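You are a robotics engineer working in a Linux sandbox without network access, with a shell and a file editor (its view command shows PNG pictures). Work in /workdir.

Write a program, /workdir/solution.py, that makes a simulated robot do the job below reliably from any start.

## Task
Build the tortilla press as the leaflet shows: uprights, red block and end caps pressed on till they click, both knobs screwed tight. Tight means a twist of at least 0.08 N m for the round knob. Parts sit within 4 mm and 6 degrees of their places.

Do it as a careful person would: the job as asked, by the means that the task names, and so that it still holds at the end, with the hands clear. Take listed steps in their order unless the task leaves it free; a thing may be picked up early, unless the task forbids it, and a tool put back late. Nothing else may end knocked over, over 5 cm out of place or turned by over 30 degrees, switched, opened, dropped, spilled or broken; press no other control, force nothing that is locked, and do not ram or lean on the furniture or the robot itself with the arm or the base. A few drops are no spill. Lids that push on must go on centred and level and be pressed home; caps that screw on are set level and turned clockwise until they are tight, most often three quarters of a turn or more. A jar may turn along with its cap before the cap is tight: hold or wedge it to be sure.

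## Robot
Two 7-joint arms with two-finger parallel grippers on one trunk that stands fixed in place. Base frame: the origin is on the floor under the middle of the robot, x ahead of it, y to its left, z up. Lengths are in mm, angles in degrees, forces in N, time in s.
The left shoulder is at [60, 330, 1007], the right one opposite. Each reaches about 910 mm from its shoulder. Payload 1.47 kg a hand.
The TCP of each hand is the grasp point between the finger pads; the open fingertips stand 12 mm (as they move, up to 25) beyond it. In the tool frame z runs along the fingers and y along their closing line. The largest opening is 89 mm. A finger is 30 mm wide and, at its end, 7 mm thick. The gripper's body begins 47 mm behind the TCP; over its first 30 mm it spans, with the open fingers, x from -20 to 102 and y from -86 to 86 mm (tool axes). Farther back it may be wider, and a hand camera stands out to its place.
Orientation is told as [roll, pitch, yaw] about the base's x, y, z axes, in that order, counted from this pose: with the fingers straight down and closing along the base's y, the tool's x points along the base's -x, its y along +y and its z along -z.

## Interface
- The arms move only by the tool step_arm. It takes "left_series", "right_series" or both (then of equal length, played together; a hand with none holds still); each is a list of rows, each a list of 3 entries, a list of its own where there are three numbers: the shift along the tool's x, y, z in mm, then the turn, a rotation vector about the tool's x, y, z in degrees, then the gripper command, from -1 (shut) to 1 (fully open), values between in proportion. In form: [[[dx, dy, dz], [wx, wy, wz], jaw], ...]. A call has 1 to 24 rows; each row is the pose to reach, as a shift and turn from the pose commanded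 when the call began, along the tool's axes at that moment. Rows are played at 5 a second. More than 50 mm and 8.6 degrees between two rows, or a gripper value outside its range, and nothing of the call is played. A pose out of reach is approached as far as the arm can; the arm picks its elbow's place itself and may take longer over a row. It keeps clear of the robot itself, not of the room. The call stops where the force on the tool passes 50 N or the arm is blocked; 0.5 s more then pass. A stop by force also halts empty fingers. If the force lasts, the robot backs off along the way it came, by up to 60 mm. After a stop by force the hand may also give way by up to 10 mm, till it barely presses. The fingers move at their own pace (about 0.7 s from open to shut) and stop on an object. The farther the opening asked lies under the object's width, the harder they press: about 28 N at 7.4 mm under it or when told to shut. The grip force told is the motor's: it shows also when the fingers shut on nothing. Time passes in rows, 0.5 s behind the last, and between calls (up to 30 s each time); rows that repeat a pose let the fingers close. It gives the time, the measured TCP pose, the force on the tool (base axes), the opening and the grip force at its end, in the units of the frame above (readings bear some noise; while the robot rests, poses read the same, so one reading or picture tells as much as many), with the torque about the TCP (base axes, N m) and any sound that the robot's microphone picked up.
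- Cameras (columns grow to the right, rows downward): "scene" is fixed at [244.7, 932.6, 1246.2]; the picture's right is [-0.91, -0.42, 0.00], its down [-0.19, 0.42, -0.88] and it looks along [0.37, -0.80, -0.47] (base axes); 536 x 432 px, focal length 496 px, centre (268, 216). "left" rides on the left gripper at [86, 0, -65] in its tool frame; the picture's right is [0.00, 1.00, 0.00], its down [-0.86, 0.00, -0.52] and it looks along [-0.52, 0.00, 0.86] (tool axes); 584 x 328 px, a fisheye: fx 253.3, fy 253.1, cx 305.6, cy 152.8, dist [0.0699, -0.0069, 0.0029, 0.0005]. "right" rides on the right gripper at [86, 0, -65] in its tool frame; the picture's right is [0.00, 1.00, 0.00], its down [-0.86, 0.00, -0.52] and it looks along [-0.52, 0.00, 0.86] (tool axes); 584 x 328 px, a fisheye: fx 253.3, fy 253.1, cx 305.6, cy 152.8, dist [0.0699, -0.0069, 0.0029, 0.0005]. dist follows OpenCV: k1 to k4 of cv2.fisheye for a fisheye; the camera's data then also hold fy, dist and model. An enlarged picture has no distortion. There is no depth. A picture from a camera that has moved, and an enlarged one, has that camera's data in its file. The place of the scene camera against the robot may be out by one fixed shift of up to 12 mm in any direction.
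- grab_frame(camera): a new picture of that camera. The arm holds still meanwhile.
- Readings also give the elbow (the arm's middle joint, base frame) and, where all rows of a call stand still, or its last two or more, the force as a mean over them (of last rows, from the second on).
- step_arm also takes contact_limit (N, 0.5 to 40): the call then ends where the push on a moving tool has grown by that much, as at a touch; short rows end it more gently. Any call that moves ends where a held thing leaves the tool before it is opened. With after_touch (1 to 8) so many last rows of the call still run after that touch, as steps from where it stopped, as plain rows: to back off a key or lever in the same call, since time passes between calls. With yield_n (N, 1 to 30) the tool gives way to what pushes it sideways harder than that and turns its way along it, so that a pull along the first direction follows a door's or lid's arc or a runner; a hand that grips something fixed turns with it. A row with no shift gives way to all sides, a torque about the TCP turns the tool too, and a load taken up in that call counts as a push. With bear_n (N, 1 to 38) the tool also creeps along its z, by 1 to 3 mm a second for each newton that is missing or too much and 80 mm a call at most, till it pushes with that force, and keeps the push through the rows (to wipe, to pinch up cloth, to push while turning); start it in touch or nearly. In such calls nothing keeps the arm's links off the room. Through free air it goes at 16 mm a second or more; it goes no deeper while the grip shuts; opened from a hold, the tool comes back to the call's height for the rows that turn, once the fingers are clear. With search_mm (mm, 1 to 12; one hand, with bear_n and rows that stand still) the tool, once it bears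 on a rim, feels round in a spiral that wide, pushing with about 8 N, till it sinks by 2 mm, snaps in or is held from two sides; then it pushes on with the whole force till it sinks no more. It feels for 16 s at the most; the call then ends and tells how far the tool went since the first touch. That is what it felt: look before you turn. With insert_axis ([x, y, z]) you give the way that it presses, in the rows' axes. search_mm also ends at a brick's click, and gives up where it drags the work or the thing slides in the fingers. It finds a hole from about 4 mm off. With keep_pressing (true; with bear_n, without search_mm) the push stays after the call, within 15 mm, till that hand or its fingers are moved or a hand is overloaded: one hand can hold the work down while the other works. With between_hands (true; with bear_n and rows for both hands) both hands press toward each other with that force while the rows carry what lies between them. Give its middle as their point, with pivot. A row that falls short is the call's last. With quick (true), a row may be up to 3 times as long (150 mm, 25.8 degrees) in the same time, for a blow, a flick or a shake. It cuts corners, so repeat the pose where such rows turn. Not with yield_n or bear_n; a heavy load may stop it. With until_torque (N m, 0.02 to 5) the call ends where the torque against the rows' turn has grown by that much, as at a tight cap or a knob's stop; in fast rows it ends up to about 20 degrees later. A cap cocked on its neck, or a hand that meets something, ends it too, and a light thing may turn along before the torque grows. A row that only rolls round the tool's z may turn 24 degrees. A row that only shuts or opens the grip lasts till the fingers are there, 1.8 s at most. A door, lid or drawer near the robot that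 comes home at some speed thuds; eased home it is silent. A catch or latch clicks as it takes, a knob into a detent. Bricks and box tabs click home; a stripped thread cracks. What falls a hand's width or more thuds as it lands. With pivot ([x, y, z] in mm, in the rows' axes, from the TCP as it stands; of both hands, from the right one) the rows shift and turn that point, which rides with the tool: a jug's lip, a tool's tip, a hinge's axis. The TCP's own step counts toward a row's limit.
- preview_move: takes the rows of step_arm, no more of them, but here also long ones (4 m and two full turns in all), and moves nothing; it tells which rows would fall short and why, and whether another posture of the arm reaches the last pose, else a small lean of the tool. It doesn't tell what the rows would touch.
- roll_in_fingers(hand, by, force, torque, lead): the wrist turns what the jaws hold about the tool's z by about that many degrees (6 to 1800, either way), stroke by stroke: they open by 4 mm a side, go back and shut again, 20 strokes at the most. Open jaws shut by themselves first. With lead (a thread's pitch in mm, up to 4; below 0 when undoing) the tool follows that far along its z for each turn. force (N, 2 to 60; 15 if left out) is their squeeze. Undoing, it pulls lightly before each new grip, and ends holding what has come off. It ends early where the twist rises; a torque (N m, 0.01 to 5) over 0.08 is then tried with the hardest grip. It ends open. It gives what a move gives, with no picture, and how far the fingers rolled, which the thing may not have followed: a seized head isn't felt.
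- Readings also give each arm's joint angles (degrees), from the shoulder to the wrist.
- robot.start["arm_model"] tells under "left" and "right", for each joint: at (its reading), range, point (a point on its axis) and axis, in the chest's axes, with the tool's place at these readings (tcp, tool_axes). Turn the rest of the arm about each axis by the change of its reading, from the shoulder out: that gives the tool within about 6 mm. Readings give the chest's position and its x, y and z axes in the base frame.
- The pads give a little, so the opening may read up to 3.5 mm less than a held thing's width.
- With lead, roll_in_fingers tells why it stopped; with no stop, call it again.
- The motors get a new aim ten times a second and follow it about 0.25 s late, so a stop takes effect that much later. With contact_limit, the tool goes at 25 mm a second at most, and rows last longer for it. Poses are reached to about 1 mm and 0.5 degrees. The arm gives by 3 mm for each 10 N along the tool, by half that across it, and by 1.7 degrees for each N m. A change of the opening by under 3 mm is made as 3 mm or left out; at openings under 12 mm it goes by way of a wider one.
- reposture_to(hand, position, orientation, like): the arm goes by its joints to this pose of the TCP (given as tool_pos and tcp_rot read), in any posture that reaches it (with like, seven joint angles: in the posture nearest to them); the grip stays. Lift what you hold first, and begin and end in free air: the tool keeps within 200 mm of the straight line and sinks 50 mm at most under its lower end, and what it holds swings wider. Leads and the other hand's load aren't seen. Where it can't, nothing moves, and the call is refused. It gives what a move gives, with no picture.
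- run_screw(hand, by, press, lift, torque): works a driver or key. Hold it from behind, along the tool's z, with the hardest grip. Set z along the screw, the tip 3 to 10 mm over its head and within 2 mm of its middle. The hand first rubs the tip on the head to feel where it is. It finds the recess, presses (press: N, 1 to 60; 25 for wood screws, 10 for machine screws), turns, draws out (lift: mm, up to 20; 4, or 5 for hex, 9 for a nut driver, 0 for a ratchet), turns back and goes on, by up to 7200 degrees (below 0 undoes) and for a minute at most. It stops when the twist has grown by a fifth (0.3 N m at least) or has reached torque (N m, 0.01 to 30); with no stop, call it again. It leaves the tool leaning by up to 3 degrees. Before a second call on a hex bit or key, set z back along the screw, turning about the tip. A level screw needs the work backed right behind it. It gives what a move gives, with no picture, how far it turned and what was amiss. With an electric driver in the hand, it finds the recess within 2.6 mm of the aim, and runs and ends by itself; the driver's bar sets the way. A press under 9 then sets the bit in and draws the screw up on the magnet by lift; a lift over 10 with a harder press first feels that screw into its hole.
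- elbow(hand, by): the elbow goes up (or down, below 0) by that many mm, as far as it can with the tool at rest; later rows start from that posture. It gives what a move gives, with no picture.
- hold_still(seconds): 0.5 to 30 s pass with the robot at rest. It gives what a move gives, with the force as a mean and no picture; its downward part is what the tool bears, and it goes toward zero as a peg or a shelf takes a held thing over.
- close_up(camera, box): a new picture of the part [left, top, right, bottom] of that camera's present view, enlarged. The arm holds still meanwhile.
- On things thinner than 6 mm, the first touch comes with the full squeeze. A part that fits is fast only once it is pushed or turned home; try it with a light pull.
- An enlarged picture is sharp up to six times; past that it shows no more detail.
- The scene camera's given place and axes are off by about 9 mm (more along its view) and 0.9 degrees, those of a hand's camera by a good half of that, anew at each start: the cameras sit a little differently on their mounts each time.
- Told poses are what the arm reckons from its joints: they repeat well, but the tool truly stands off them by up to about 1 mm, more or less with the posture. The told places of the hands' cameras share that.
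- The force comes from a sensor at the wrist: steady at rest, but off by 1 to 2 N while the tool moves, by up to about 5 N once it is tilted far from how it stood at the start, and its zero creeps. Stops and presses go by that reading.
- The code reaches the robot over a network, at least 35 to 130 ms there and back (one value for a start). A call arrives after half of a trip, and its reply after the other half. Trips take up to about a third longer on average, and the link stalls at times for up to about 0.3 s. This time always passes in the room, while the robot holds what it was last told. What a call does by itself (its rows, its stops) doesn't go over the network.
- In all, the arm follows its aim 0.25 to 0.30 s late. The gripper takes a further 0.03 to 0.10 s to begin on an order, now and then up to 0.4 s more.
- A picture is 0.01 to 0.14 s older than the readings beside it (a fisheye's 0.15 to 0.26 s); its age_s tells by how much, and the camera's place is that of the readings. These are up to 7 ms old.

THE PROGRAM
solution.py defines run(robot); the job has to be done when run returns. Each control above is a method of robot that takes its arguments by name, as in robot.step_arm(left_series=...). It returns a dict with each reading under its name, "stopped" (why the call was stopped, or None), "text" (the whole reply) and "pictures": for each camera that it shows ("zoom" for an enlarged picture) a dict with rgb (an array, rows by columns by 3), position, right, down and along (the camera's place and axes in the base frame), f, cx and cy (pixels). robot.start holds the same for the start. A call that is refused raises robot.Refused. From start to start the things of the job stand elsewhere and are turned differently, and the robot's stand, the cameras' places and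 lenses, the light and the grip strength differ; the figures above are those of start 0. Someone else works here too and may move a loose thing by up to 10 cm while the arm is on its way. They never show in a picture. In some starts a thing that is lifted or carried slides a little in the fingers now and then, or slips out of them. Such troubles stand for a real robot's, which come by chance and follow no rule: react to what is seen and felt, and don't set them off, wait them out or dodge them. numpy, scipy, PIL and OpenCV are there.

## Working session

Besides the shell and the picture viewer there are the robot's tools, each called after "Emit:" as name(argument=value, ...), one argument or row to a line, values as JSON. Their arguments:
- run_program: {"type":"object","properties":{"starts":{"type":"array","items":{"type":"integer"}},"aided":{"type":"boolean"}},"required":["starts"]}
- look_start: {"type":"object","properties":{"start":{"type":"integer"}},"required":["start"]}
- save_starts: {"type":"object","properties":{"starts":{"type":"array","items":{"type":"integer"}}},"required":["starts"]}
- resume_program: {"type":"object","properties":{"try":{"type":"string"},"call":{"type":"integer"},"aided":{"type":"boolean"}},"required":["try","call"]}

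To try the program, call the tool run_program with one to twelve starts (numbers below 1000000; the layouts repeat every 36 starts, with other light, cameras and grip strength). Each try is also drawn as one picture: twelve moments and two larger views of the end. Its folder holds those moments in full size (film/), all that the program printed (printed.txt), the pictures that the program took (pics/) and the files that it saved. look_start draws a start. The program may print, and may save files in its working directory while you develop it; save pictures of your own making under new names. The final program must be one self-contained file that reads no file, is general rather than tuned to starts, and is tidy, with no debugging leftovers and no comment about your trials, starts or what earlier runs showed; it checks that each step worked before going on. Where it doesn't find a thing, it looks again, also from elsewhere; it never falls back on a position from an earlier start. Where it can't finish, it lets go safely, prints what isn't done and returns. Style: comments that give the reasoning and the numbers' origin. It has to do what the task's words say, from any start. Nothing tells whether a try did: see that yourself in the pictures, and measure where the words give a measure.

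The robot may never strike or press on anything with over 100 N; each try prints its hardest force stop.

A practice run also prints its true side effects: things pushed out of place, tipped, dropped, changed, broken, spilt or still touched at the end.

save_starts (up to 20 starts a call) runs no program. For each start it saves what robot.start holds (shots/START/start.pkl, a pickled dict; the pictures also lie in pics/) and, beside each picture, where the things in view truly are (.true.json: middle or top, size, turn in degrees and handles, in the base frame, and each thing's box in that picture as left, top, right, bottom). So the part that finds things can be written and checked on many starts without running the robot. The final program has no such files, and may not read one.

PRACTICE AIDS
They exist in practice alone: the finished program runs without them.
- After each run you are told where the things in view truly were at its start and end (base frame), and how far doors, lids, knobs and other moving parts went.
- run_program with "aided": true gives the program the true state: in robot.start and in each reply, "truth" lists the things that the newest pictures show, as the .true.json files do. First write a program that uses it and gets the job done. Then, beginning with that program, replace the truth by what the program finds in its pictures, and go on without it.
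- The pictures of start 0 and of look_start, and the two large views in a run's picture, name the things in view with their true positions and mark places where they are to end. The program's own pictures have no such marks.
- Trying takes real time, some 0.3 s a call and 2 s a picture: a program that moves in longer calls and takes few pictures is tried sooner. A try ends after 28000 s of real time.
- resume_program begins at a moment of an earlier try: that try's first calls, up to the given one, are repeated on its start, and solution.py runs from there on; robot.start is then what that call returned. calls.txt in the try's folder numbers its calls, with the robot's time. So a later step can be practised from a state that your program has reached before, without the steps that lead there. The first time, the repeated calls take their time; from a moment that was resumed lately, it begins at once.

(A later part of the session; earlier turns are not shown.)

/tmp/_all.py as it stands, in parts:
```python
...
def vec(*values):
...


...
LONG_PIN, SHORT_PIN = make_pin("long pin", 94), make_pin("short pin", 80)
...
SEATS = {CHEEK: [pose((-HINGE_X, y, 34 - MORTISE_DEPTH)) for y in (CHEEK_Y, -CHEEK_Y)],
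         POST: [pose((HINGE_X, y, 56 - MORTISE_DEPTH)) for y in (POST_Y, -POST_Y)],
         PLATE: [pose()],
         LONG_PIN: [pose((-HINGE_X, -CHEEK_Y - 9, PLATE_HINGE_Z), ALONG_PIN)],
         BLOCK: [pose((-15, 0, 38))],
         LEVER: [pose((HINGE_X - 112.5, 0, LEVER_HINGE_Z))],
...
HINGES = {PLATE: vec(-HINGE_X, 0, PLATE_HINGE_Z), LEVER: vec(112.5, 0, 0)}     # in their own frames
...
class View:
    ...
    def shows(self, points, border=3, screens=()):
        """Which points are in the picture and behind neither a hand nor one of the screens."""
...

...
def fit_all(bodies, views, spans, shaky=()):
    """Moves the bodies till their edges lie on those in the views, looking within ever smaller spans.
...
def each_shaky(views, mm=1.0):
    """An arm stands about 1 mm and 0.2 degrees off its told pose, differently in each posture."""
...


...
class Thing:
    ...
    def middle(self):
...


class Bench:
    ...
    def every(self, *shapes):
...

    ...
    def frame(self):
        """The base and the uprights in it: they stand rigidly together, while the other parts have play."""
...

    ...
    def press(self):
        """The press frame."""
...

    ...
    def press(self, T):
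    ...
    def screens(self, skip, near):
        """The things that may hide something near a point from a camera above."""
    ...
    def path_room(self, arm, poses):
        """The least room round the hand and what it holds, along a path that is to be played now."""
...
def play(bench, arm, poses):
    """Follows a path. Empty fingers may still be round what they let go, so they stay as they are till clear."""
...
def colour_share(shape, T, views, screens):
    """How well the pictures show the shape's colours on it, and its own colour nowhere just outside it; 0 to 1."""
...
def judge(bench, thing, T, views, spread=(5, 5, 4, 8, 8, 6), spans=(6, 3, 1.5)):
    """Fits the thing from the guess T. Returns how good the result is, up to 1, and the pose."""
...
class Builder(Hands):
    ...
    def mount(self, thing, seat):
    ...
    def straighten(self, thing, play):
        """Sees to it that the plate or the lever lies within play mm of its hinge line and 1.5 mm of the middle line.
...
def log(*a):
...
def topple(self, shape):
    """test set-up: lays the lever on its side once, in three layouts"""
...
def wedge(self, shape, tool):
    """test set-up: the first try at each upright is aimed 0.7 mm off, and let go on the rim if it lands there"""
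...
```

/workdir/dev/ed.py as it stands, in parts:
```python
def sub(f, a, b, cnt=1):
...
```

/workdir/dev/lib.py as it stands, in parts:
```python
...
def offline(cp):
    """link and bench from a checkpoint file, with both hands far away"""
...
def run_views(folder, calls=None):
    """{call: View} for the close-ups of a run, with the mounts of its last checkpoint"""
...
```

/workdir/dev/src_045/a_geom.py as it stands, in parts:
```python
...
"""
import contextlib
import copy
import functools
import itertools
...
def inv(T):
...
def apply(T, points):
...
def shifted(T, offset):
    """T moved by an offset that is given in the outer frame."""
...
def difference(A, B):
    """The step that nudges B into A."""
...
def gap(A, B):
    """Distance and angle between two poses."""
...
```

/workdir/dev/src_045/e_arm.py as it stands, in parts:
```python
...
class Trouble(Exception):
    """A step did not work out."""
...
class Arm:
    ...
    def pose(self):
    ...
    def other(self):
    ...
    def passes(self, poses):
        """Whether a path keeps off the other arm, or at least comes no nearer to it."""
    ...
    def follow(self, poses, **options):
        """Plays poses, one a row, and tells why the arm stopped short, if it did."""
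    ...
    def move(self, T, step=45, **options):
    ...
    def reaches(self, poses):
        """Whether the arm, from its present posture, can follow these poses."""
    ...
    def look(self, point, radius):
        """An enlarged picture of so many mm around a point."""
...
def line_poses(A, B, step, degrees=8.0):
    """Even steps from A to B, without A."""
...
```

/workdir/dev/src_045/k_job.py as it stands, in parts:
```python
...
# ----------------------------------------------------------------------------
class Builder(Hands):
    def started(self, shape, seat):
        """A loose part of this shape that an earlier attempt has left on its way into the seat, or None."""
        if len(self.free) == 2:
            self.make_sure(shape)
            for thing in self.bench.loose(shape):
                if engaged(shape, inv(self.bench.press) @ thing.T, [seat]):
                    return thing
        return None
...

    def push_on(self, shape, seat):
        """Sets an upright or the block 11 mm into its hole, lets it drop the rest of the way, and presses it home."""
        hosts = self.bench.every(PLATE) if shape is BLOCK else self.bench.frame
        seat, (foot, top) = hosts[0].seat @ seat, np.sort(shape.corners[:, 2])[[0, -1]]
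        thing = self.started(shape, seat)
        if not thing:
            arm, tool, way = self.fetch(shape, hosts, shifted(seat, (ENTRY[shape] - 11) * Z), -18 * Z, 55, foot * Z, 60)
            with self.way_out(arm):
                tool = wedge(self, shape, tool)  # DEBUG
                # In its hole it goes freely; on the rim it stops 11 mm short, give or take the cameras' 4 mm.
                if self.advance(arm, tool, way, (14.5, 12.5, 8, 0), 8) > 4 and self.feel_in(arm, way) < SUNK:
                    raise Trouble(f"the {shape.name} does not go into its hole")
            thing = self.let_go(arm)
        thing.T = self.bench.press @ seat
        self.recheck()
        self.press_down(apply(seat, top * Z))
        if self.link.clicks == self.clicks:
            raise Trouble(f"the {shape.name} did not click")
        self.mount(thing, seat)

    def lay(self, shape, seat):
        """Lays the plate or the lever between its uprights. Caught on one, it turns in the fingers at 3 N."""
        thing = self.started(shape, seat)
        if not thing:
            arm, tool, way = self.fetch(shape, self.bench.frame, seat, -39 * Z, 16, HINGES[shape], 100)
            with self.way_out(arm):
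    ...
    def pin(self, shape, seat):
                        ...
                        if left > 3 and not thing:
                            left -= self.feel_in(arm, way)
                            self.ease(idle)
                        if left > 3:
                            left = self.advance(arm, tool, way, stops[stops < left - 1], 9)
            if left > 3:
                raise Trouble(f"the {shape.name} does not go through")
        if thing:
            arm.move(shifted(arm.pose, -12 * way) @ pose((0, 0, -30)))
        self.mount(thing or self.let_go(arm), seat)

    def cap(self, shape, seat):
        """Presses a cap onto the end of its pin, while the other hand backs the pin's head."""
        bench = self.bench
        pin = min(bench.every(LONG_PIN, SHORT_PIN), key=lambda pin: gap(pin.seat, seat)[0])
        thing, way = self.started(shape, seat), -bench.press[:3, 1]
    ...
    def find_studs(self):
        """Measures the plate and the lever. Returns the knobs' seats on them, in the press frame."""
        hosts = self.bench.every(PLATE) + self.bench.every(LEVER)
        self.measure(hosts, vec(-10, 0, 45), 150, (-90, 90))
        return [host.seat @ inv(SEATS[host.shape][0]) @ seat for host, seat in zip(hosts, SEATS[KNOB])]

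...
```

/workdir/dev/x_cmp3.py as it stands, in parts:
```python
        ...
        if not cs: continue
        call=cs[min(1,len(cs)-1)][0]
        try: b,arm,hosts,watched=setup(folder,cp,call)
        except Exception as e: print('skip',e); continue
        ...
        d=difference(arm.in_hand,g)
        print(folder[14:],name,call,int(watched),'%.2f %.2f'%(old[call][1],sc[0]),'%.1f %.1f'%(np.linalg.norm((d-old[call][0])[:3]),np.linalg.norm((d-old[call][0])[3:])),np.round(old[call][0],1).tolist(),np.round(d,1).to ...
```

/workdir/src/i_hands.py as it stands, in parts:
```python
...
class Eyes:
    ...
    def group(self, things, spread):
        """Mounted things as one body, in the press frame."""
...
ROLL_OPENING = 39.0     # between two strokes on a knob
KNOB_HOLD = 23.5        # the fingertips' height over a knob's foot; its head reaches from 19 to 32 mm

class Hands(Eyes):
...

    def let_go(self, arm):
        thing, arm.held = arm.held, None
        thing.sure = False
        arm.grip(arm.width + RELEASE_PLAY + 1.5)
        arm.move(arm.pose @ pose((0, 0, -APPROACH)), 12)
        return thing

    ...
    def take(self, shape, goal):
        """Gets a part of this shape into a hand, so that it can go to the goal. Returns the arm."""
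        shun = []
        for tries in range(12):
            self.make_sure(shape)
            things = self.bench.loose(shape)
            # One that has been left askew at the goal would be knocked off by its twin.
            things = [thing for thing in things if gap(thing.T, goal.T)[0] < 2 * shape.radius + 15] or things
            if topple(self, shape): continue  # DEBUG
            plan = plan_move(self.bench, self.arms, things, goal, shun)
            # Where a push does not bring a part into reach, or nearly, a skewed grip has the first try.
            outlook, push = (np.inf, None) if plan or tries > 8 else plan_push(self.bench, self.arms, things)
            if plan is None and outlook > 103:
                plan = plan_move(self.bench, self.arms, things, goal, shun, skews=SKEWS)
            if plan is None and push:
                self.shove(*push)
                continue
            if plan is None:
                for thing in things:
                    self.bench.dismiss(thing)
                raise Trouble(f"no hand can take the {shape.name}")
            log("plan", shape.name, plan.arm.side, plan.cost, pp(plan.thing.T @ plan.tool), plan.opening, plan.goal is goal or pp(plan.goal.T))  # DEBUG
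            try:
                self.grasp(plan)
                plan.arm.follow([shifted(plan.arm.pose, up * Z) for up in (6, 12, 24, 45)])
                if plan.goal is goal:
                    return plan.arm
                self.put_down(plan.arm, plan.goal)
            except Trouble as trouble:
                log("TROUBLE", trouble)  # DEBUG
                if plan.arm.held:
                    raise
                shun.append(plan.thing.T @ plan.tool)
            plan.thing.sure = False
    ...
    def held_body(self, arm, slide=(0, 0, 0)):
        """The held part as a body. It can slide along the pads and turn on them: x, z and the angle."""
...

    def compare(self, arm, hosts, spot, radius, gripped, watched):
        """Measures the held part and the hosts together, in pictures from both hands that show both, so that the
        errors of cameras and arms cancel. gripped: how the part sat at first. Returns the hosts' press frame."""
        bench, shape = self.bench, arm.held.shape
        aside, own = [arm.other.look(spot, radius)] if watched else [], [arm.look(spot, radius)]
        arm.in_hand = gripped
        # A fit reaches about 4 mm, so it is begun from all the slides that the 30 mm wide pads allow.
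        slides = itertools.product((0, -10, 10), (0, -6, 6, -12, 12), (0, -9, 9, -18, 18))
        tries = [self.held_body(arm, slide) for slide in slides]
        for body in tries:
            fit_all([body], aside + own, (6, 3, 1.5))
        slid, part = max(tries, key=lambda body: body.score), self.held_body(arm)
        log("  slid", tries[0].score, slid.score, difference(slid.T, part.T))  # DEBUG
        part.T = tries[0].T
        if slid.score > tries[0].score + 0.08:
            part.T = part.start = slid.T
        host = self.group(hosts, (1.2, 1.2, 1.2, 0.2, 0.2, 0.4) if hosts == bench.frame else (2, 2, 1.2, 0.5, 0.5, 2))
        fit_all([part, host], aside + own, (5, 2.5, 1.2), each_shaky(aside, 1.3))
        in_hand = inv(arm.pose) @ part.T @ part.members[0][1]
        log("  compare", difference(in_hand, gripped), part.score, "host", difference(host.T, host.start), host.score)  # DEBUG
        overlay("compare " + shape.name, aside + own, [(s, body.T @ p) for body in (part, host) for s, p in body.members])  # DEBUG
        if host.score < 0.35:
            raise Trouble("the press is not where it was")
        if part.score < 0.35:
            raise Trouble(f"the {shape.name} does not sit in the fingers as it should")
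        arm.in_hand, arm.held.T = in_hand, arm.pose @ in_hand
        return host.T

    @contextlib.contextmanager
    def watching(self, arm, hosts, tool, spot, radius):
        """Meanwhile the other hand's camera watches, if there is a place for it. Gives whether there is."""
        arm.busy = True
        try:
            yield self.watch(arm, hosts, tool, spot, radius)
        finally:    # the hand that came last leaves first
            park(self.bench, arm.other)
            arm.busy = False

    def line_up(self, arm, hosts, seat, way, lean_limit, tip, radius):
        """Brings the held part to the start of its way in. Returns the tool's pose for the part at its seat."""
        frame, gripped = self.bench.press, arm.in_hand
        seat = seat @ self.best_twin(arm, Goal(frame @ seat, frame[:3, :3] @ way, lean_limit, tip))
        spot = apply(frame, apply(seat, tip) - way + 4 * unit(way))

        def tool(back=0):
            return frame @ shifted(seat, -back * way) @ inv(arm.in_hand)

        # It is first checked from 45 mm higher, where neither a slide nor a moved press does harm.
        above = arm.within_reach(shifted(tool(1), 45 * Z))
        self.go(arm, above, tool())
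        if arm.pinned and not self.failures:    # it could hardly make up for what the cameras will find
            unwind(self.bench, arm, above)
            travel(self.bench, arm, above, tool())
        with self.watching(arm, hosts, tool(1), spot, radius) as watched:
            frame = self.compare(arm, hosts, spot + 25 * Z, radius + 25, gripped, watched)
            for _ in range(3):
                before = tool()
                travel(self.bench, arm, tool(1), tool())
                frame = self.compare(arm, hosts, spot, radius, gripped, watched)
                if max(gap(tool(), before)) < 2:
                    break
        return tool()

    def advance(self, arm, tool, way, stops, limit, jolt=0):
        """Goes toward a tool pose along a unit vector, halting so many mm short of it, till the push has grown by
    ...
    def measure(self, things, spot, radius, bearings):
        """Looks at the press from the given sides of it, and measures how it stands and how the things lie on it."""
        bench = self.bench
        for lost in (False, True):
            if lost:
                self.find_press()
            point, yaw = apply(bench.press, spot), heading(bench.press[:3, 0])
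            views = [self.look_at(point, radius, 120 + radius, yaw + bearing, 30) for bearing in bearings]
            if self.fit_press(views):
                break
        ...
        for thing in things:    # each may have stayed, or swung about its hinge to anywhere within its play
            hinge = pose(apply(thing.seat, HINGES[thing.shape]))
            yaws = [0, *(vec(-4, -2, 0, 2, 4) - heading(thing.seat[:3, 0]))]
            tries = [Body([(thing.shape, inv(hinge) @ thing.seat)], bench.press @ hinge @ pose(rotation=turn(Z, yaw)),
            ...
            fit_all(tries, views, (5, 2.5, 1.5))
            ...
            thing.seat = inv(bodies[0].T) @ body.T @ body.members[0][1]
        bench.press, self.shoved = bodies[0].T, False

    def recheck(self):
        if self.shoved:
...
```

View /tmp/a.png

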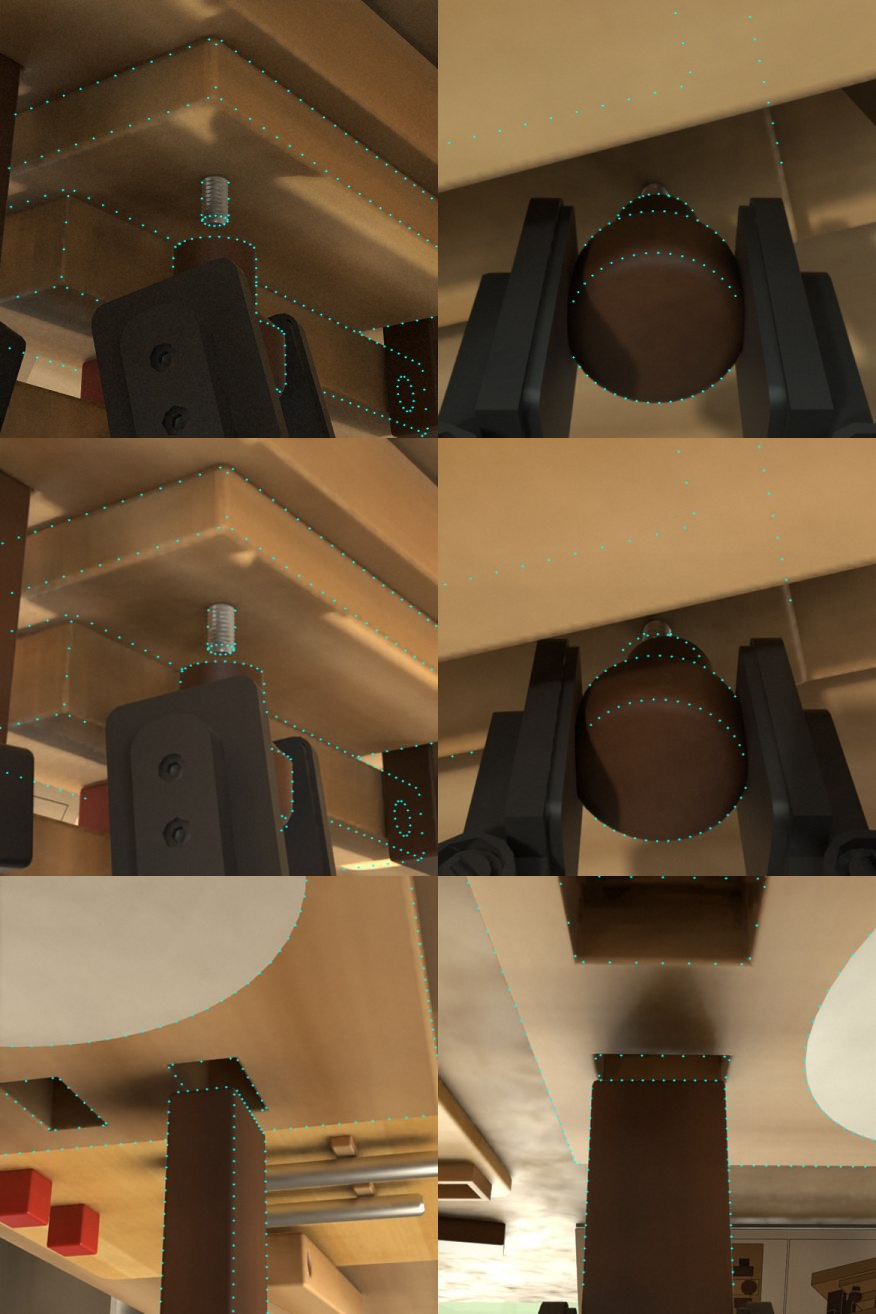

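```bash
cd /workdir && cp dev/src_045/i_hands.py src/i_hands.py && head -30 src/a_geom.py | grep -n import && python3 - <<'E'
exec(open('dev/ed.py').read())
sub('a','import contextlib\n','import contextlib\nimport copy\n')
s=open('src/i_hands.py').read()
a=s.index('    def compare(self'); b=s.index('        in_hand = inv(arm.pose) @ part.T')
s=s[:a]+'''    def fit_held(self, arm, hosts, aside, own, slides, views):
        """Fits the held part to some views, from all mixes of the slides; then it and the hosts to the pictures
        of both hands. Returns the two bodies."""
        tries = [self.held_body(arm, slide) for slide in itertools.product(*slides)]
        for body in tries:
            fit_all([body], views, (6, 3, 1.5))
        slid, part = max(tries, key=lambda body: body.score), self.held_body(arm)
        log("  slid", tries[0].score, slid.score, difference(slid.T, part.T))  # DEBUG
        part.T = tries[0].T
        if slid.score > tries[0].score + 0.08:
            part.T = part.start = slid.T
        rigid = hosts == self.bench.frame
        host = self.group(hosts, (1.2, 1.2, 1.2, 0.2, 0.2, 0.4) if rigid else (2, 2, 1.2, 0.5, 0.5, 2))
        aside = [copy.copy(view) for view in aside]     # the fit moves their camera
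        fit_all([part, host], aside + own, (5, 2.5, 1.2), each_shaky(aside, 1.3))
        return part, host

    def compare(self, arm, hosts, spot, radius, gripped, watched):
        """Measures the held part and the hosts together, in pictures from both hands that show both, so that the
        errors of cameras and arms cancel. gripped: how the part sat at first. Returns the hosts' press frame."""
        shape = arm.held.shape
        aside, own = [arm.other.look(spot, radius)] if watched else [], [arm.look(spot, radius)]
        arm.in_hand = gripped
        part, host = self.fit_held(arm, hosts, aside, own, NEAR_SLIDES, aside or own)
        if part.score < 0.7:    # a far slide can feign a good fit by hiding edges, so it has to be clearly better
            far = self.fit_held(arm, hosts, aside, own, FAR_SLIDES, aside + own)
            part, host = far if far[0].score > part.score + 0.1 else (part, host)
'''+s[b:]
open('src/i_hands.py','w').write(s)
sub('i','''KNOB_HOLD = 23.5 ''','''# How a part may have slid on the 30 mm wide pads: mm along the tool's x and z, and degrees. A fit reaches about 5 mm.
NEAR_SLIDES = ((0, -7, 7), (0, 7), (0, -12, 12))
FAR_SLIDES = ((0, -10, 10), (0, -6, 6, -12, 12), (0, -9, 9, -18, 18))
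KNOB_HOLD = 23.5 ''')
sub('i','''        if part.score < 0.35:
            raise Trouble(f"the {shape.name} does not sit''','''        if part.score < max(0.5 - 0.05 * self.failures, 0.35):
            raise Trouble(f"the {shape.name} does not sit''')
sub('i','''                if max(gap(tool(), before)) < 2:
                    break
        return tool()''','''                if max(gap(tool(), before)) < 2:
                    break
        if gap(tool(), before)[0] > 5 + self.failures:
            raise Trouble(f"the pictures of the {arm.held.shape.name} do not agree")
        return tool()''')
sub('i','''                plan.arm.follow([shifted(plan.arm.pose, up * Z) for up in (6, 12, 24, 45)])
''','''                self.lift(plan.arm)
''')
sub('i','''            if topple(self, shape): continue  # DEBUG
''','')
sub('k','''                tool = wedge(self, shape, tool)  # DEBUG
''','')
sub('i','''    def let_go(self, arm):''','''    def lift(self, arm):
        """Lifts a part by 45 mm. The table's front edge is about 200 mm before the base, so a part from near it
        is drawn inward while it is still low: if it slips, it then lands on the table."""
        arm.follow([shifted(arm.pose, up * Z) for up in (6, 12, 24, 45)])
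        inward = min(self.centre[0] - 90 - apply(arm.pose @ arm.in_hand, arm.held.shape.middle)[0], 90)
        for length in (inward, inward / 2):
            path = line_poses(arm.pose, shifted(arm.pose, length * X), 15)
            if length > 25 and self.bench.path_room(arm, path) > 15 and arm.passes(path) and arm.reaches(path):
                log("  inward", length)  # DEBUG
                return play(self.bench, arm, path)

    def let_go(self, arm):''')
E
sed -n '/^GIVE/,/^class Hands/p' src/i_hands.py; grep -n "def passes" -A12 src/e_arm.py; grep -n "def reaches" -A14 src/e_arm.py; grep -n "def check_hold" -A12 src/e_arm.py
```

```text
8:import contextlib
9:import copy
10:import functools
11:import itertools
13:import cv2
14:import numpy as np
15:from scipy.linalg import block_diag
16:from scipy.optimize import least_squares
17:from scipy.spatial.transform import Rotation
GIVE, SIDE_GIVE = 0.4, 0.15     # mm by which an arm gives for each N, along a push and across it
SUNK = 2.5              # a part that has sunk by this much from a rim is in its hole
ROLL_OPENING = 39.0     # between two strokes on a knob
# How a part may have slid on the 30 mm wide pads: mm along the tool's x and z, and degrees. A fit reaches about 5 mm.
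NEAR_SLIDES = ((0, -7, 7), (0, 7), (0, -12, 12))
FAR_SLIDES = ((0, -10, 10), (0, -6, 6, -12, 12), (0, -9, 9, -18, 18))
KNOB_HOLD = 23.5        # the fingertips' height over a knob's foot; its head reaches from 19 to 32 mm


class Hands(Eyes):
104:    def passes(self, poses):
105-        """Whether a path keeps off the other arm, or at least comes no nearer to it."""
106-        path = [self.pose] + [P for A, B in itertools.pairwise([self.pose, *poses]) for P in line_poses(A, B, 15)]
107-        room = self.apart(path)
108-        return room.min() > min(room[0] - 1, -3)    # both hands are modelled some mm too large
109-
110-    def paced(self, poses):
111-        """The same path, slowed down where it passes the other arm. A stop by force comes 0.27 s after 50 N,
112-        and at 50 mm a second the push has not grown to 100 N by then."""
113-        path = [self.pose, *poses]
114-        room = self.apart(path)
115-        if room.min() < 30 and gap(path[0], path[-1])[0] > 30: log("  paced", self.side, "after call", CALLS[0], room[0], room.min(), room[-1])  # DEBUG
116-        return [P for k, (A, B) in enumerate(itertools.pairwise(path))
203:    def reaches(self, poses):
204-        """Whether the arm, from its present posture, can follow these poses."""
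205-        kept = [poses[k] for k in np.unique(np.linspace(0, len(poses) - 1, 24).round().astype(int))]
206-        return "fall short" not in self.link.call("preview_move", **{self.side + "_series": self.rows(kept)})["text"]
207-
208-    @property
209-    def contorted(self):
210-        """The arm picks its elbow's place as it goes, and in time winds its joints against each other."""
211-        angles = np.abs(self.reading("joint angles"))
212-        return angles[0] > 125 or angles[2] > 100 or angles[4] > 135 or self.reading("elbow")[2] < self.shoulder[2]
213-
214-    @property
215-    def pinned(self):
216-        """Whether the last joint is at an end of its range, which are at 175 degrees."""
217-        return abs(self.roll) > 170
196:    def check_hold(self):
197-        """Held parts are 18 mm wide at least, and the fingers shut as soon as one is gone."""
198-        if self.held and self.opening < self.width - 4:
199-            thing, self.held = self.held, None
200-            thing.sure = False
201-            raise Trouble(f"the {thing.shape.name} slipped out of the fingers")
202-
203-    def reaches(self, poses):
204-        """Whether the arm, from its present posture, can follow these poses."""
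205-        kept = [poses[k] for k in np.unique(np.linspace(0, len(poses) - 1, 24).round().astype(int))]
206-        return "fall short" not in self.link.call("preview_move", **{self.side + "_series": self.rows(kept)})["text"]
207-
208-    @property
```

```bash
cd /workdir && grep -n "held.T" src/e_arm.py; python3 - <<'E'
exec(open('dev/ed.py').read())
sub('i','''            hinge = pose(apply(thing.seat, HINGES[thing.shape]))
''','''            hinge = pose(apply(thing.seat, HINGES.get(thing.shape, 0 * Z)))
''')
sub('k','''    def push_on(self, shape, seat):''','''    @contextlib.contextmanager
    def on_trial(self, thing, seat):
        """Takes a part as mounted, unless what is done in here goes wrong."""
        self.mount(thing, seat)
        try:
            yield
        except Trouble:
            thing.seat = None
            raise

    def push_on(self, shape, seat):''')
sub('k','''        self.mount(thing, seat)
        try:
            self.straighten(thing, 0.9)
        except Trouble:
            thing.seat = None
            raise
''','''        with self.on_trial(thing, seat):
            self.straighten(thing, 0.9)
''')
sub('k','''            arm.move(shifted(arm.pose, -12 * way) @ pose((0, 0, -30)))
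        self.mount(thing or self.let_go(arm), seat)
''','''            arm.move(shifted(arm.pose, -12 * way) @ pose((0, 0, -30)))
        else:   # beside its hole, a pin turns the press away with hardly any force, so only a look can tell
            thing = self.let_go(arm)
            with self.on_trial(thing, seat):
                self.measure([thing], PRESS_MIDDLE, 150, (-90,))
        self.mount(thing, seat)
''')
sub('k','''self.measure(hosts, vec(-10, 0, 45), 150, (-90, 90))''','''self.measure(hosts, PRESS_MIDDLE, 150, (-90, 90))''')
sub('k','''class Builder(Hands):''','''PRESS_MIDDLE = vec(-10, 0, 45)     # 150 mm round it show the uprights, the pins' heads and both studs


class Builder(Hands):''')
E
cat > dev/x_pin.py <<'E'
__name__='x'
exec(open('/workdir/dev/x_cmp.py').read())
folders=sorted(glob.glob('/workdir/runs/04[45]_start*'))
for folder in folders[int(sys.argv[1])::2]:
    cps=sorted(glob.glob(folder+'/cp_*.json')); num=lambda f:int(os.path.basename(f).split('_')[1])
    ms=sorted(num(f) for f in glob.glob(folder+'/ov_*_measure.jpg'))
    calls=[int(l.split()[0]) for l in open(folder+'/views.txt')]
    out=[]
    for tag,which in (('_the_lever.json','before'),('_the_long_pins_cap.json','after'),('_the_plate.json','before')):
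        cp=[f for f in cps if f.endswith(tag)]
        if not cp: continue
        cp=cp[0]; n=num(cp)
        m=[x for x in ms if x<=n][-1] if which=='before' else [x for x in ms if x>n][0]
        two=[c for c in calls if c<=m][-2:]
        link,bench=offline(cp); b=Builder(link,bench); V=run_views(folder,set(two))
        v=min(V.values(),key=lambda v:(inv(bench.press)@v.camera)[1,3])
        if (inv(bench.press)@v.camera)[1,3]>-60: out.append('noview'); continue
        for shape in (LONG_PIN,SHORT_PIN):
            pin=bench.every(shape)[0]; truth='in' if pin.seat is not None else 'OUT'
            if tag=='_the_plate.json' and shape is SHORT_PIN: continue
            b.mount(pin,SEATS[shape][0]); b.look_at=lambda *a:copy.copy(v); sc=[]
            def log(*a):
                if a[0]=='  measure': sc.append(a[2])
            def fp(): raise Trouble('lost')
            b.find_press=fp
            try: b.measure([pin],PRESS_MIDDLE,150,(-90,))
            except Trouble as t: pass
            out.append('%s:%s %.2f %.0f'%(shape.name[0],truth,sc[0] if sc else -1,gap(pin.seat,SEATS[shape][0])[0]))
            pin.seat=None if truth=='OUT' else SEATS[shape][0]
            if truth=='OUT': pin.T=pose((0,0,0))
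    print(folder[14:],' | '.join(out),flush=True)
E
(timeout 560 python3 dev/x_pin.py 0 > /tmp/c0.txt 2>&1 & timeout 560 python3 dev/x_pin.py 1 > /tmp/c1.txt 2>&1; wait); cat /tmp/c0.txt /tmp/c1.txt | cut -c1-170
```

```text
80:            distances.append(self.held.shape.distance(apply(inv(self.held.T), points)))
274:                    arm.held.T = arm.pose @ arm.in_hand
044_start130 l:in 0.48 2 | s:OUT 0.44 1 | l:in 0.58 2 | s:in 0.52 0 | l:OUT 0.47 3
044_start39 l:in 0.72 2 | s:OUT 0.28 0 | l:in 0.59 2 | s:in 0.65 0 | l:OUT 0.26 0
044_start48 l:in 0.70 1 | s:OUT 0.32 0 | l:in 0.71 1 | s:in 0.50 0 | l:OUT 0.48 2
044_start800732 l:in 0.66 1 | s:OUT 0.38 1 | l:in 0.62 2 | s:in 0.58 1 | l:OUT 0.35 1
045_start166 l:in 0.76 1 | s:OUT 0.32 0 | l:in 0.62 2 | s:in 0.71 2 | l:OUT 0.42 2
045_start41 l:in 0.72 1 | s:OUT 0.45 3 | l:in 0.67 1 | s:in 0.69 1 | l:OUT 0.43 2
045_start59 l:in 0.70 1 | s:OUT 0.25 0 | l:in 0.76 1 | s:in 0.68 1 | l:OUT 0.35 1
045_start84 
044_start166 l:in 0.69 1 | s:OUT 0.30 0 | l:in 0.67 2 | s:in 0.52 1 | l:OUT 0.34 0
044_start46 l:in 0.73 1 | s:OUT 0.41 1 | l:in 0.68 1 | s:in 0.67 1 | l:OUT 0.44 1
044_start52 l:in 0.77 2 | s:OUT 0.31 0 | l:in 0.71 2 | s:in 0.63 1 | l:OUT 0.26 0
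044_start87 l:in 0.61 1 | s:OUT 0.31 0 | l:in 0.57 3 | s:in 0.56 1 | l:OUT 0.32 0
045_start202 l:in 0.49 1 | s:OUT 0.28 0 | l:in 0.50 2 | s:in 0.62 1 | l:OUT 0.36 1
045_start53 l:in 0.43 3 | s:OUT 0.25 0 | l:OUT 0.31 0
045_start75 l:in 0.61 1 | s:OUT 0.36 2 | l:in 0.64 2 | s:in 0.64 1 | l:OUT 0.39 2
045_start88 l:in 0.67 1 | s:OUT 0.26 0 | l:in 0.68 1 | s:in 0.65 1 | l:OUT 0.35 0
```

```bash
cd /workdir && grep -n "def judge" -B22 -A16 src/h_find.py; grep -n "def engaged" -A16 src/h_find.py; grep -n "^SURE\|^LIKELY\|SURE, " src/*.py | head
```

```text
111-def colour_share(shape, T, views, screens):
112-    """How well the pictures show the shape's colours on it, and its own colour nowhere just outside it; 0 to 1."""
113-    on, off = [], []
114-    for view in views:
115-        eye = apply(inv(T), view.camera[:3, 3])
116-
117-        def seen(points, colours, weights):
118-            shown = view.shows(apply(T, points), 2, screens)
119-            u, v = np.round(view.project(apply(T, points[shown]))).astype(int).T
120-            return np.c_[view.colours[v, u, colours[shown].astype(int)] / 255, weights[shown]]
121-
122-        spots = shape.seen_spots(eye)
123-        on.append(seen(spots[:, :3], spots[:, 3], spots[:, 4]))
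124-        points, along = shape.edges(eye)[:2]
125-        across = 3 * unit(np.cross(along, eye - points))
126-        beside = np.r_[points + across, points - across]
127-        beside = beside[~shape.hides(2 * beside - eye, eye, 2)]
128-        off.append(seen(beside, np.full(len(beside), COLOURS.index(shape.colour)), np.ones(len(beside))))
129-    on, off = (rows[:, 0] @ rows[:, 1] / max(rows[:, 1].sum(), 1) for rows in map(np.concatenate, (on, off)))
130-    return on - off * (shape.colour in ("brown", "red", "black", "yellow"))
131-
132-
133:def judge(bench, thing, T, views, spread=(5, 5, 4, 8, 8, 6), spans=(6, 3, 1.5)):
134-    """Fits the thing from the guess T. Returns how good the result is, up to 1, and the pose."""
135-    shape, screens = thing.shape, bench.screens([thing], apply(T, thing.shape.middle))
136-    if shape is LEAFLET:    # its edges tell little about its height and slope
137-        spread = (8, 8, 0.5, 0.2, 0.2, 4)
138-    edges, T = fit(alone(shape), T, views, spread, spans, screens)
139-    quality = 0.7 * edges + 0.3 * colour_share(shape, T, views, screens)
140-    if shape.holds and not engaged(shape, inv(bench.press) @ T):
141-        # It can neither float nor lie inside something else. The boards' frames are hollow, so they may be entered.
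142-        outline = apply(T, np.r_[shape.corners, shape.samples[::2, :3], shape.core])
143-        sunk = -bench.room(outline, [thing] + bench.every(*FLAT_THINGS)).min()
144-        quality -= 0.06 * (max(sunk - 2.5, 0) + max(bench.room(outline, [thing]).min() - 4, 0))
145-        # A part that no picture shows whole is easily made up of other things' edges, or of the leaflet's print.
146-        leaflets = [(LEAFLET, leaflet.T) for leaflet in bench.every(LEAFLET)]
147-        quality -= 0.3 * (1 - np.any([view.shows(outline, 3, leaflets) for view in views], 0).mean())
148-    return quality, T
149-
151:def engaged(shape, T, seats=None):
152-    """Whether a part at T in the press frame is at one of its seats, or well on its way into it."""
153-    low, high = (-shape.corners[:, 2].max() + 3, 3) if shape in (LONG_PIN, SHORT_PIN) else (-3, ENTRY[shape] - 2)
154-    twist = 50 if shape in (LONG_PIN, SHORT_PIN, CAP) else 15
155-    return any(np.linalg.norm(local[:2, 3]) < 4 + 0.05 * shape.radius and low < local[2, 3] < high
156-               and angle(local[:3, 2], Z) < 10 and min(gap(local, twin)[1] for twin in shape.twins) < twist
157-               for local in (inv(seat) @ T for seat in seats or SEATS[shape]))
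158-
159-
160-def variants(shape, T):
161-    """Poses that look much like T from above: propped up on an edge or a frame, or slid along its length."""
162-    middle = apply(T, shape.middle)
163-    long = T[:3, np.argmax(np.ptp(shape.corners, axis=0))]
164-    long = unit(long * (1, 1, 0)) if abs(long[2]) < 0.7 else T[:3, 0]
165-    turns = [turn(long, roll) for roll in (-28, -14, 14, 28)] + [turn(np.cross(Z, long), pitch) for pitch in (-8, 8)]
166-    if shape.radius > 100:
167-        turns = [turn(long, roll) for roll in (-18, -6, 6, 18)] + [turn(np.cross(Z, long), pitch) for pitch in (-4, 4)]
src/h_find.py:8:SURE, LIKELY = 0.7, 0.5     # from near by, right poses are judged 0.75 to 0.95, wrong ones mostly under 0.65
```

```bash
cd /workdir && python3 - <<'E'
s=open('dev/x_pin.py').read()
s=s.replace("            out.append('%s:%s %.2f %.0f'%(shape.name[0],truth,sc[0] if sc else -1,gap(pin.seat,SEATS[shape][0])[0]))",
"""            T=bench.press@SEATS[shape][0]; scr=bench.screens([pin],T[:3,3])
            out.append('%s:%s %.2f c%.2f j%.2f'%(shape.name[0],truth,sc[0] if sc else -1,colour_share(shape,T,[v],scr),judge(bench,pin,T,[v],(1.5,2,1.5,1,3,1),(4,2,1.2))[0]))""")
s=s.replace("pin.seat=None if truth=='OUT' else SEATS[shape][0]","pin.seat=None if truth=='OUT' else SEATS[shape][0]; pin.T=T")
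open('dev/x_pin.py','w').write(s)
E
(timeout 560 python3 dev/x_pin.py 0 > /tmp/c0.txt 2>&1 & timeout 560 python3 dev/x_pin.py 1 > /tmp/c1.txt 2>&1; wait); cat /tmp/c0.txt /tmp/c1.txt | cut -c1-190
```

```text
044_start130 l:in 0.48 c0.27 j0.53 | s:OUT 0.44 c0.00 j0.24 | l:in 0.58 c0.32 j0.53 | s:in 0.52 c0.35 j0.47 | l:OUT 0.47 c0.00 j0.29
044_start39 l:in 0.72 c0.50 j0.66 | s:OUT 0.28 c0.00 j0.19 | l:in 0.59 c0.48 j0.57 | s:in 0.64 c0.20 j0.54 | l:OUT 0.26 c0.00 j0.20
044_start48 l:in 0.70 c0.29 j0.62 | s:OUT 0.32 c0.00 j0.22 | l:in 0.71 c0.35 j0.61 | s:in 0.50 c0.22 j0.41 | l:OUT 0.48 c0.00 j0.15
044_start800732 l:in 0.66 c1.00 j0.79 | s:OUT 0.38 c0.00 j0.23 | l:in 0.62 c0.46 j0.43 | s:in 0.58 c0.15 j0.49 | l:OUT 0.35 c0.00 j0.25
045_start166 l:in 0.76 c0.25 j0.64 | s:OUT 0.32 c0.00 j0.21 | l:in 0.62 c0.23 j0.50 | s:in 0.70 c0.44 j0.60 | l:OUT 0.42 c0.00 j0.19
045_start41 l:in 0.72 c0.35 j0.61 | s:OUT 0.46 c0.00 j0.21 | l:in 0.67 c0.24 j0.55 | s:in 0.69 c0.47 j0.72 | l:OUT 0.43 c0.00 j0.31
045_start59 l:in 0.70 c0.32 j0.60 | s:OUT 0.25 c0.00 j0.18 | l:in 0.76 c0.28 j0.62 | s:in 0.68 c0.26 j0.55 | l:OUT 0.35 c0.00 j0.25
045_start84 
044_start166 l:in 0.69 c0.25 j0.59 | s:OUT 0.30 c0.00 j0.24 | l:in 0.67 c0.19 j0.51 | s:in 0.52 c0.25 j0.47 | l:OUT 0.34 c0.00 j0.24
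044_start46 l:in 0.73 c0.49 j0.63 | s:OUT 0.41 c0.00 j0.24 | l:in 0.68 c0.25 j0.62 | s:in 0.67 c0.24 j0.56 | l:OUT 0.44 c0.00 j0.30
044_start52 l:in 0.77 c0.33 j0.67 | s:OUT 0.31 c0.00 j0.22 | l:in 0.71 c0.32 j0.61 | s:in 0.63 c0.25 j0.53 | l:OUT 0.26 c0.00 j0.17
044_start87 l:in 0.61 c0.74 j0.63 | s:OUT 0.31 c0.00 j0.18 | l:in 0.57 c0.49 j0.41 | s:in 0.57 c0.40 j0.63 | l:OUT 0.32 c0.00 j0.23
045_start202 l:in 0.49 c0.50 j0.44 | s:OUT 0.28 c0.00 j0.17 | l:in 0.50 c0.50 j0.48 | s:in 0.63 c0.35 j0.60 | l:OUT 0.36 c0.00 j0.23
045_start53 l:in 0.43 c0.00 j0.29 | s:OUT 0.25 c0.00 j0.18 | l:OUT 0.31 c0.00 j0.24
045_start75 l:in 0.61 c0.59 j0.55 | s:OUT 0.36 c0.00 j0.24 | l:in 0.64 c0.37 j0.48 | s:in 0.65 c0.23 j0.54 | l:OUT 0.39 c0.00 j0.27
045_start88 l:in 0.67 c0.41 j0.57 | s:OUT 0.26 c0.00 j0.17 | l:in 0.68 c0.41 j0.61 | s:in 0.65 c0.25 j0.55 | l:OUT 0.35 c0.00 j0.20
```

```bash
cd /workdir && python3 - <<'E'
exec(open('dev/ed.py').read())
sub('i','HINGES.get(thing.shape, 0 * Z)','HINGES[thing.shape]')
sub('i','''measures how it stands and how the things lie on it."""''','''measures how it stands and how the things lie on it.
        Returns the views."""''')
sub('i','''        bench.press, self.shoved = bodies[0].T, False
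''','''        bench.press, self.shoved = bodies[0].T, False
        return views
''')
sub('k','''                self.measure([thing], PRESS_MIDDLE, 150, (-90,))
''','''                views = self.measure([], PRESS_MIDDLE, 150, (-90,))
                # Little more than its head shows. With that, the seat is judged over 0.4; without, 0.3 at most.
                quality, _ = judge(bench, thing, thing.T, views, (1.5, 2, 1.5, 1, 3, 1), (4, 2, 1.2))
                log("  pin seen", quality)  # DEBUG
                if quality < 0.35:
                    raise Trouble(f"the {shape.name} is not in its holes")
''')
sub('i','''apply(arm.pose @ arm.in_hand, arm.held.shape.middle)[0], 90)''','''arm.held.middle[0], 90)''')
s=open('dev/x_pin.py').read()
s=s.replace("b.measure([pin],PRESS_MIDDLE,150,(-90,))","vs=b.measure([],PRESS_MIDDLE,150,(-90,))").replace("judge(bench,pin,T,[v]","judge(bench,pin,pin.T,vs").replace("'%s:%s %.2f c%.2f j%.2f'%(shape.name[0],truth,sc[0] if sc else -1,colour_share(shape,T,[v],scr),","'%s:%s j%.2f'%(shape.name[0],truth,")
open('dev/x_pin.py','w').write(s)
s=open('dev/x_cmp3.py').read()
s=s.replace("        call=cs[min(1,len(cs)-1)][0]\n","        call,sc0=min(cs,key=lambda c:c[1])\n        if sc0>0.72: continue\n")
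s=s.replace(",np.round(old[call][0],1).tolist(),np.round(d,1).tolist(),flush",",flush").replace("'/workdir/runs/04[45]_start*'","'/workdir/runs/04[245]_start*'")
open('dev/x_cmp3.py','w').write(s)
E
sed -n 262,281p src/e_arm.py
(timeout 560 python3 dev/x_pin.py 0 > /tmp/c0.txt 2>&1 & timeout 560 python3 dev/x_pin.py 1 > /tmp/c1.txt 2>&1; wait); cat /tmp/c0.txt /tmp/c1.txt | cut -c1-190
(timeout 400 python3 dev/x_cmp3.py 0 > /tmp/c0.txt 2>&1 & timeout 400 python3 dev/x_cmp3.py 1 > /tmp/c1.txt 2>&1; wait); cat /tmp/c0.txt /tmp/c1.txt | wc -l;  cat /tmp/c0.txt /tmp/c1.txt | awk '$7>4.5 || $8>2.5 || $5-$6>0.04 || $6<0.6 || NF!=8' | cut -c1-120
```

```text
        self.arms = [Arm(self, "left"), Arm(self, "right")]

    def call(self, name, **arguments):
        try:
            reply = getattr(self.robot, name)(**arguments)
        except self.robot.Refused as refusal:
            log("REFUSED", name, refusal)  # DEBUG
            raise Trouble(f"{name} was refused: {refusal}") from refusal
        if "left_tool_pos" in reply:
            self.last = reply
            for arm in self.arms:
                if arm.held:
                    arm.held.T = arm.pose @ arm.in_hand
        if "passed its limit" in (reply.get("stopped") or ""):
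            print(f"Warning, at {self.last['t']:.0f} s: {name} was stopped by force")
        if name != "preview_move":
            self.moved = name not in ("hold_still", "close_up")
        self.clicks += any(line.startswith("heard") and "snap" in line for line in reply["text"].splitlines())
        trace_call(self, name, arguments, reply)  # DEBUG
        return reply
044_start130 l:in j0.48 | s:OUT j0.27 | l:in j0.52 | s:in j0.48 | l:OUT j0.31
044_start39 l:in j0.66 | s:OUT j0.18 | l:in j0.57 | s:in j0.54 | l:OUT j0.20
044_start48 l:in j0.60 | s:OUT j0.22 | l:in j0.61 | s:in j0.42 | l:OUT j0.28
044_start800732 l:in j0.79 | s:OUT j0.21 | l:in j0.43 | s:in j0.49 | l:OUT j0.25
045_start166 l:in j0.61 | s:OUT j0.20 | l:in j0.50 | s:in j0.60 | l:OUT j0.21
045_start41 l:in j0.61 | s:OUT j0.21 | l:in j0.55 | s:in j0.71 | l:OUT j0.30
045_start59 l:in j0.59 | s:OUT j0.17 | l:in j0.62 | s:in j0.56 | l:OUT j0.26
045_start84 
044_start166 l:in j0.57 | s:OUT j0.24 | l:in j0.50 | s:in j0.45 | l:OUT j0.24
044_start46 l:in j0.63 | s:OUT j0.28 | l:in j0.60 | s:in j0.56 | l:OUT j0.28
044_start52 l:in j0.65 | s:OUT j0.21 | l:in j0.62 | s:in j0.53 | l:OUT j0.18
044_start87 l:in j0.60 | s:OUT j0.18 | l:in j0.41 | s:in j0.60 | l:OUT j0.23
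045_start202 l:in j0.45 | s:OUT j0.17 | l:in j0.48 | s:in j0.57 | l:OUT j0.25
045_start53 l:in j0.29 | s:OUT j0.18 | l:OUT j0.24
045_start75 l:in j0.55 | s:OUT j0.25 | l:in j0.49 | s:in j0.54 | l:OUT j0.27
045_start88 l:in j0.57 | s:OUT j0.17 | l:in j0.62 | s:in j0.55 | l:OUT j0.20
72
042_start106 plate 791 the plate does not sit in the fingers as it should
042_start106 plate 831 1 0.55 0.53 0.3 0.4
042_start73 knob 1395 1 0.37 0.90 15.5 3.9
042_start90 lever 870 1 0.65 0.92 4.2 2.8
044_start48 lever 812 1 0.47 0.87 7.8 3.0
044_start800732 cheek 489 1 0.61 0.89 9.8 0.8
045_start41 long_pin 815 1 0.63 0.81 13.0 0.6
045_start59 short_pin 932 1 0.71 0.68 5.3 2.7
042_start60 lever 889 1 0.48 0.89 2.4 5.6
042_start94 knob 1011 1 0.66 0.90 6.8 12.3
042_start94 knob 1051 1 0.53 0.83 8.0 9.4
045_start53 long_pin 853 1 0.40 0.78 16.8 0.4
045_start53 long_pin 965 1 0.46 0.79 9.8 5.8
```

```bash
cd /workdir && python3 dev/build.py final && python3 dev/lint.py 2>&1 | tail -8; python3 -c "
import ast,sys; s=open('solution.py').read(); ast.parse(s); print(len(s.splitlines()), max(map(len,s.splitlines())), 'DEBUG' in s, 'log(' in s)
import solution"; diff <(cat dev/final_043.py) solution.py | grep -c '^[<>]'; cp solution.py dev/final_046.py; rm -rf dev/src_046; cp -r src dev/src_046; python3 -c "print([n%36 for n in (388844, 705272, 733365, 832469, 476203, 628895, 639570, 21087, 540050, 605630, 391463, 655846, 894689, 930571, 997907, 456153)])"; df -h /workdir | tail -1; sed -n '/def lift/,/def let_go/p;/def line_up/,/def advance/p' solution.py
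```

```text
2853 lines
undefined []
unused defs []
unused globals []
unused attrs set()
2853 lines; lengths over 120/130/140: [0, 0, 0]
['for shape in KIT:   # a part that is taken to lie elsewhere might be run into, o']
2853 120 False False
164
[8, 32, 9, 5, 31, 11, 30, 27, 14, 2, 35, 34, 17, 7, 23, 33]
/dev/vda        252G  5.3G   76G   7% /
    def lift(self, arm):
        """Lifts a part by 45 mm. The table's front edge is about 200 mm before the base, so a part from near it
        is drawn inward while it is still low: if it slips, it then lands on the table."""
        arm.follow([shifted(arm.pose, up * Z) for up in (6, 12, 24, 45)])
        inward = min(self.centre[0] - 90 - arm.held.middle[0], 90)
        for length in (inward, inward / 2):
            path = line_poses(arm.pose, shifted(arm.pose, length * X), 15)
            if length > 25 and self.bench.path_room(arm, path) > 15 and arm.passes(path) and arm.reaches(path):
                return play(self.bench, arm, path)

    def let_go(self, arm):
    def line_up(self, arm, hosts, seat, way, lean_limit, tip, radius):
        """Brings the held part to the start of its way in. Returns the tool's pose for the part at its seat."""
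        frame, gripped = self.bench.press, arm.in_hand
        seat = seat @ self.best_twin(arm, Goal(frame @ seat, frame[:3, :3] @ way, lean_limit, tip))
        spot = apply(frame, apply(seat, tip) - way + 4 * unit(way))

        def tool(back=0):
            return frame @ shifted(seat, -back * way) @ inv(arm.in_hand)

        # It is first checked from 45 mm higher, where neither a slide nor a moved press does harm.
        above = arm.within_reach(shifted(tool(1), 45 * Z))
        self.go(arm, above, tool())
        if arm.pinned and not self.failures:    # it could hardly make up for what the cameras will find
            unwind(self.bench, arm, above)
            travel(self.bench, arm, above, tool())
        with self.watching(arm, hosts, tool(1), spot, radius) as watched:
            frame = self.compare(arm, hosts, spot + 25 * Z, radius + 25, gripped, watched)
            for _ in range(3):
                before = tool()
                travel(self.bench, arm, tool(1), tool())
                frame = self.compare(arm, hosts, spot, radius, gripped, watched)
                if max(gap(tool(), before)) < 2:
                    break
        if gap(tool(), before)[0] > 5 + self.failures:
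            raise Trouble(f"the pictures of the {arm.held.shape.name} do not agree")
        return tool()

    def advance(self, arm, tool, way, stops, limit, jolt=0):
```

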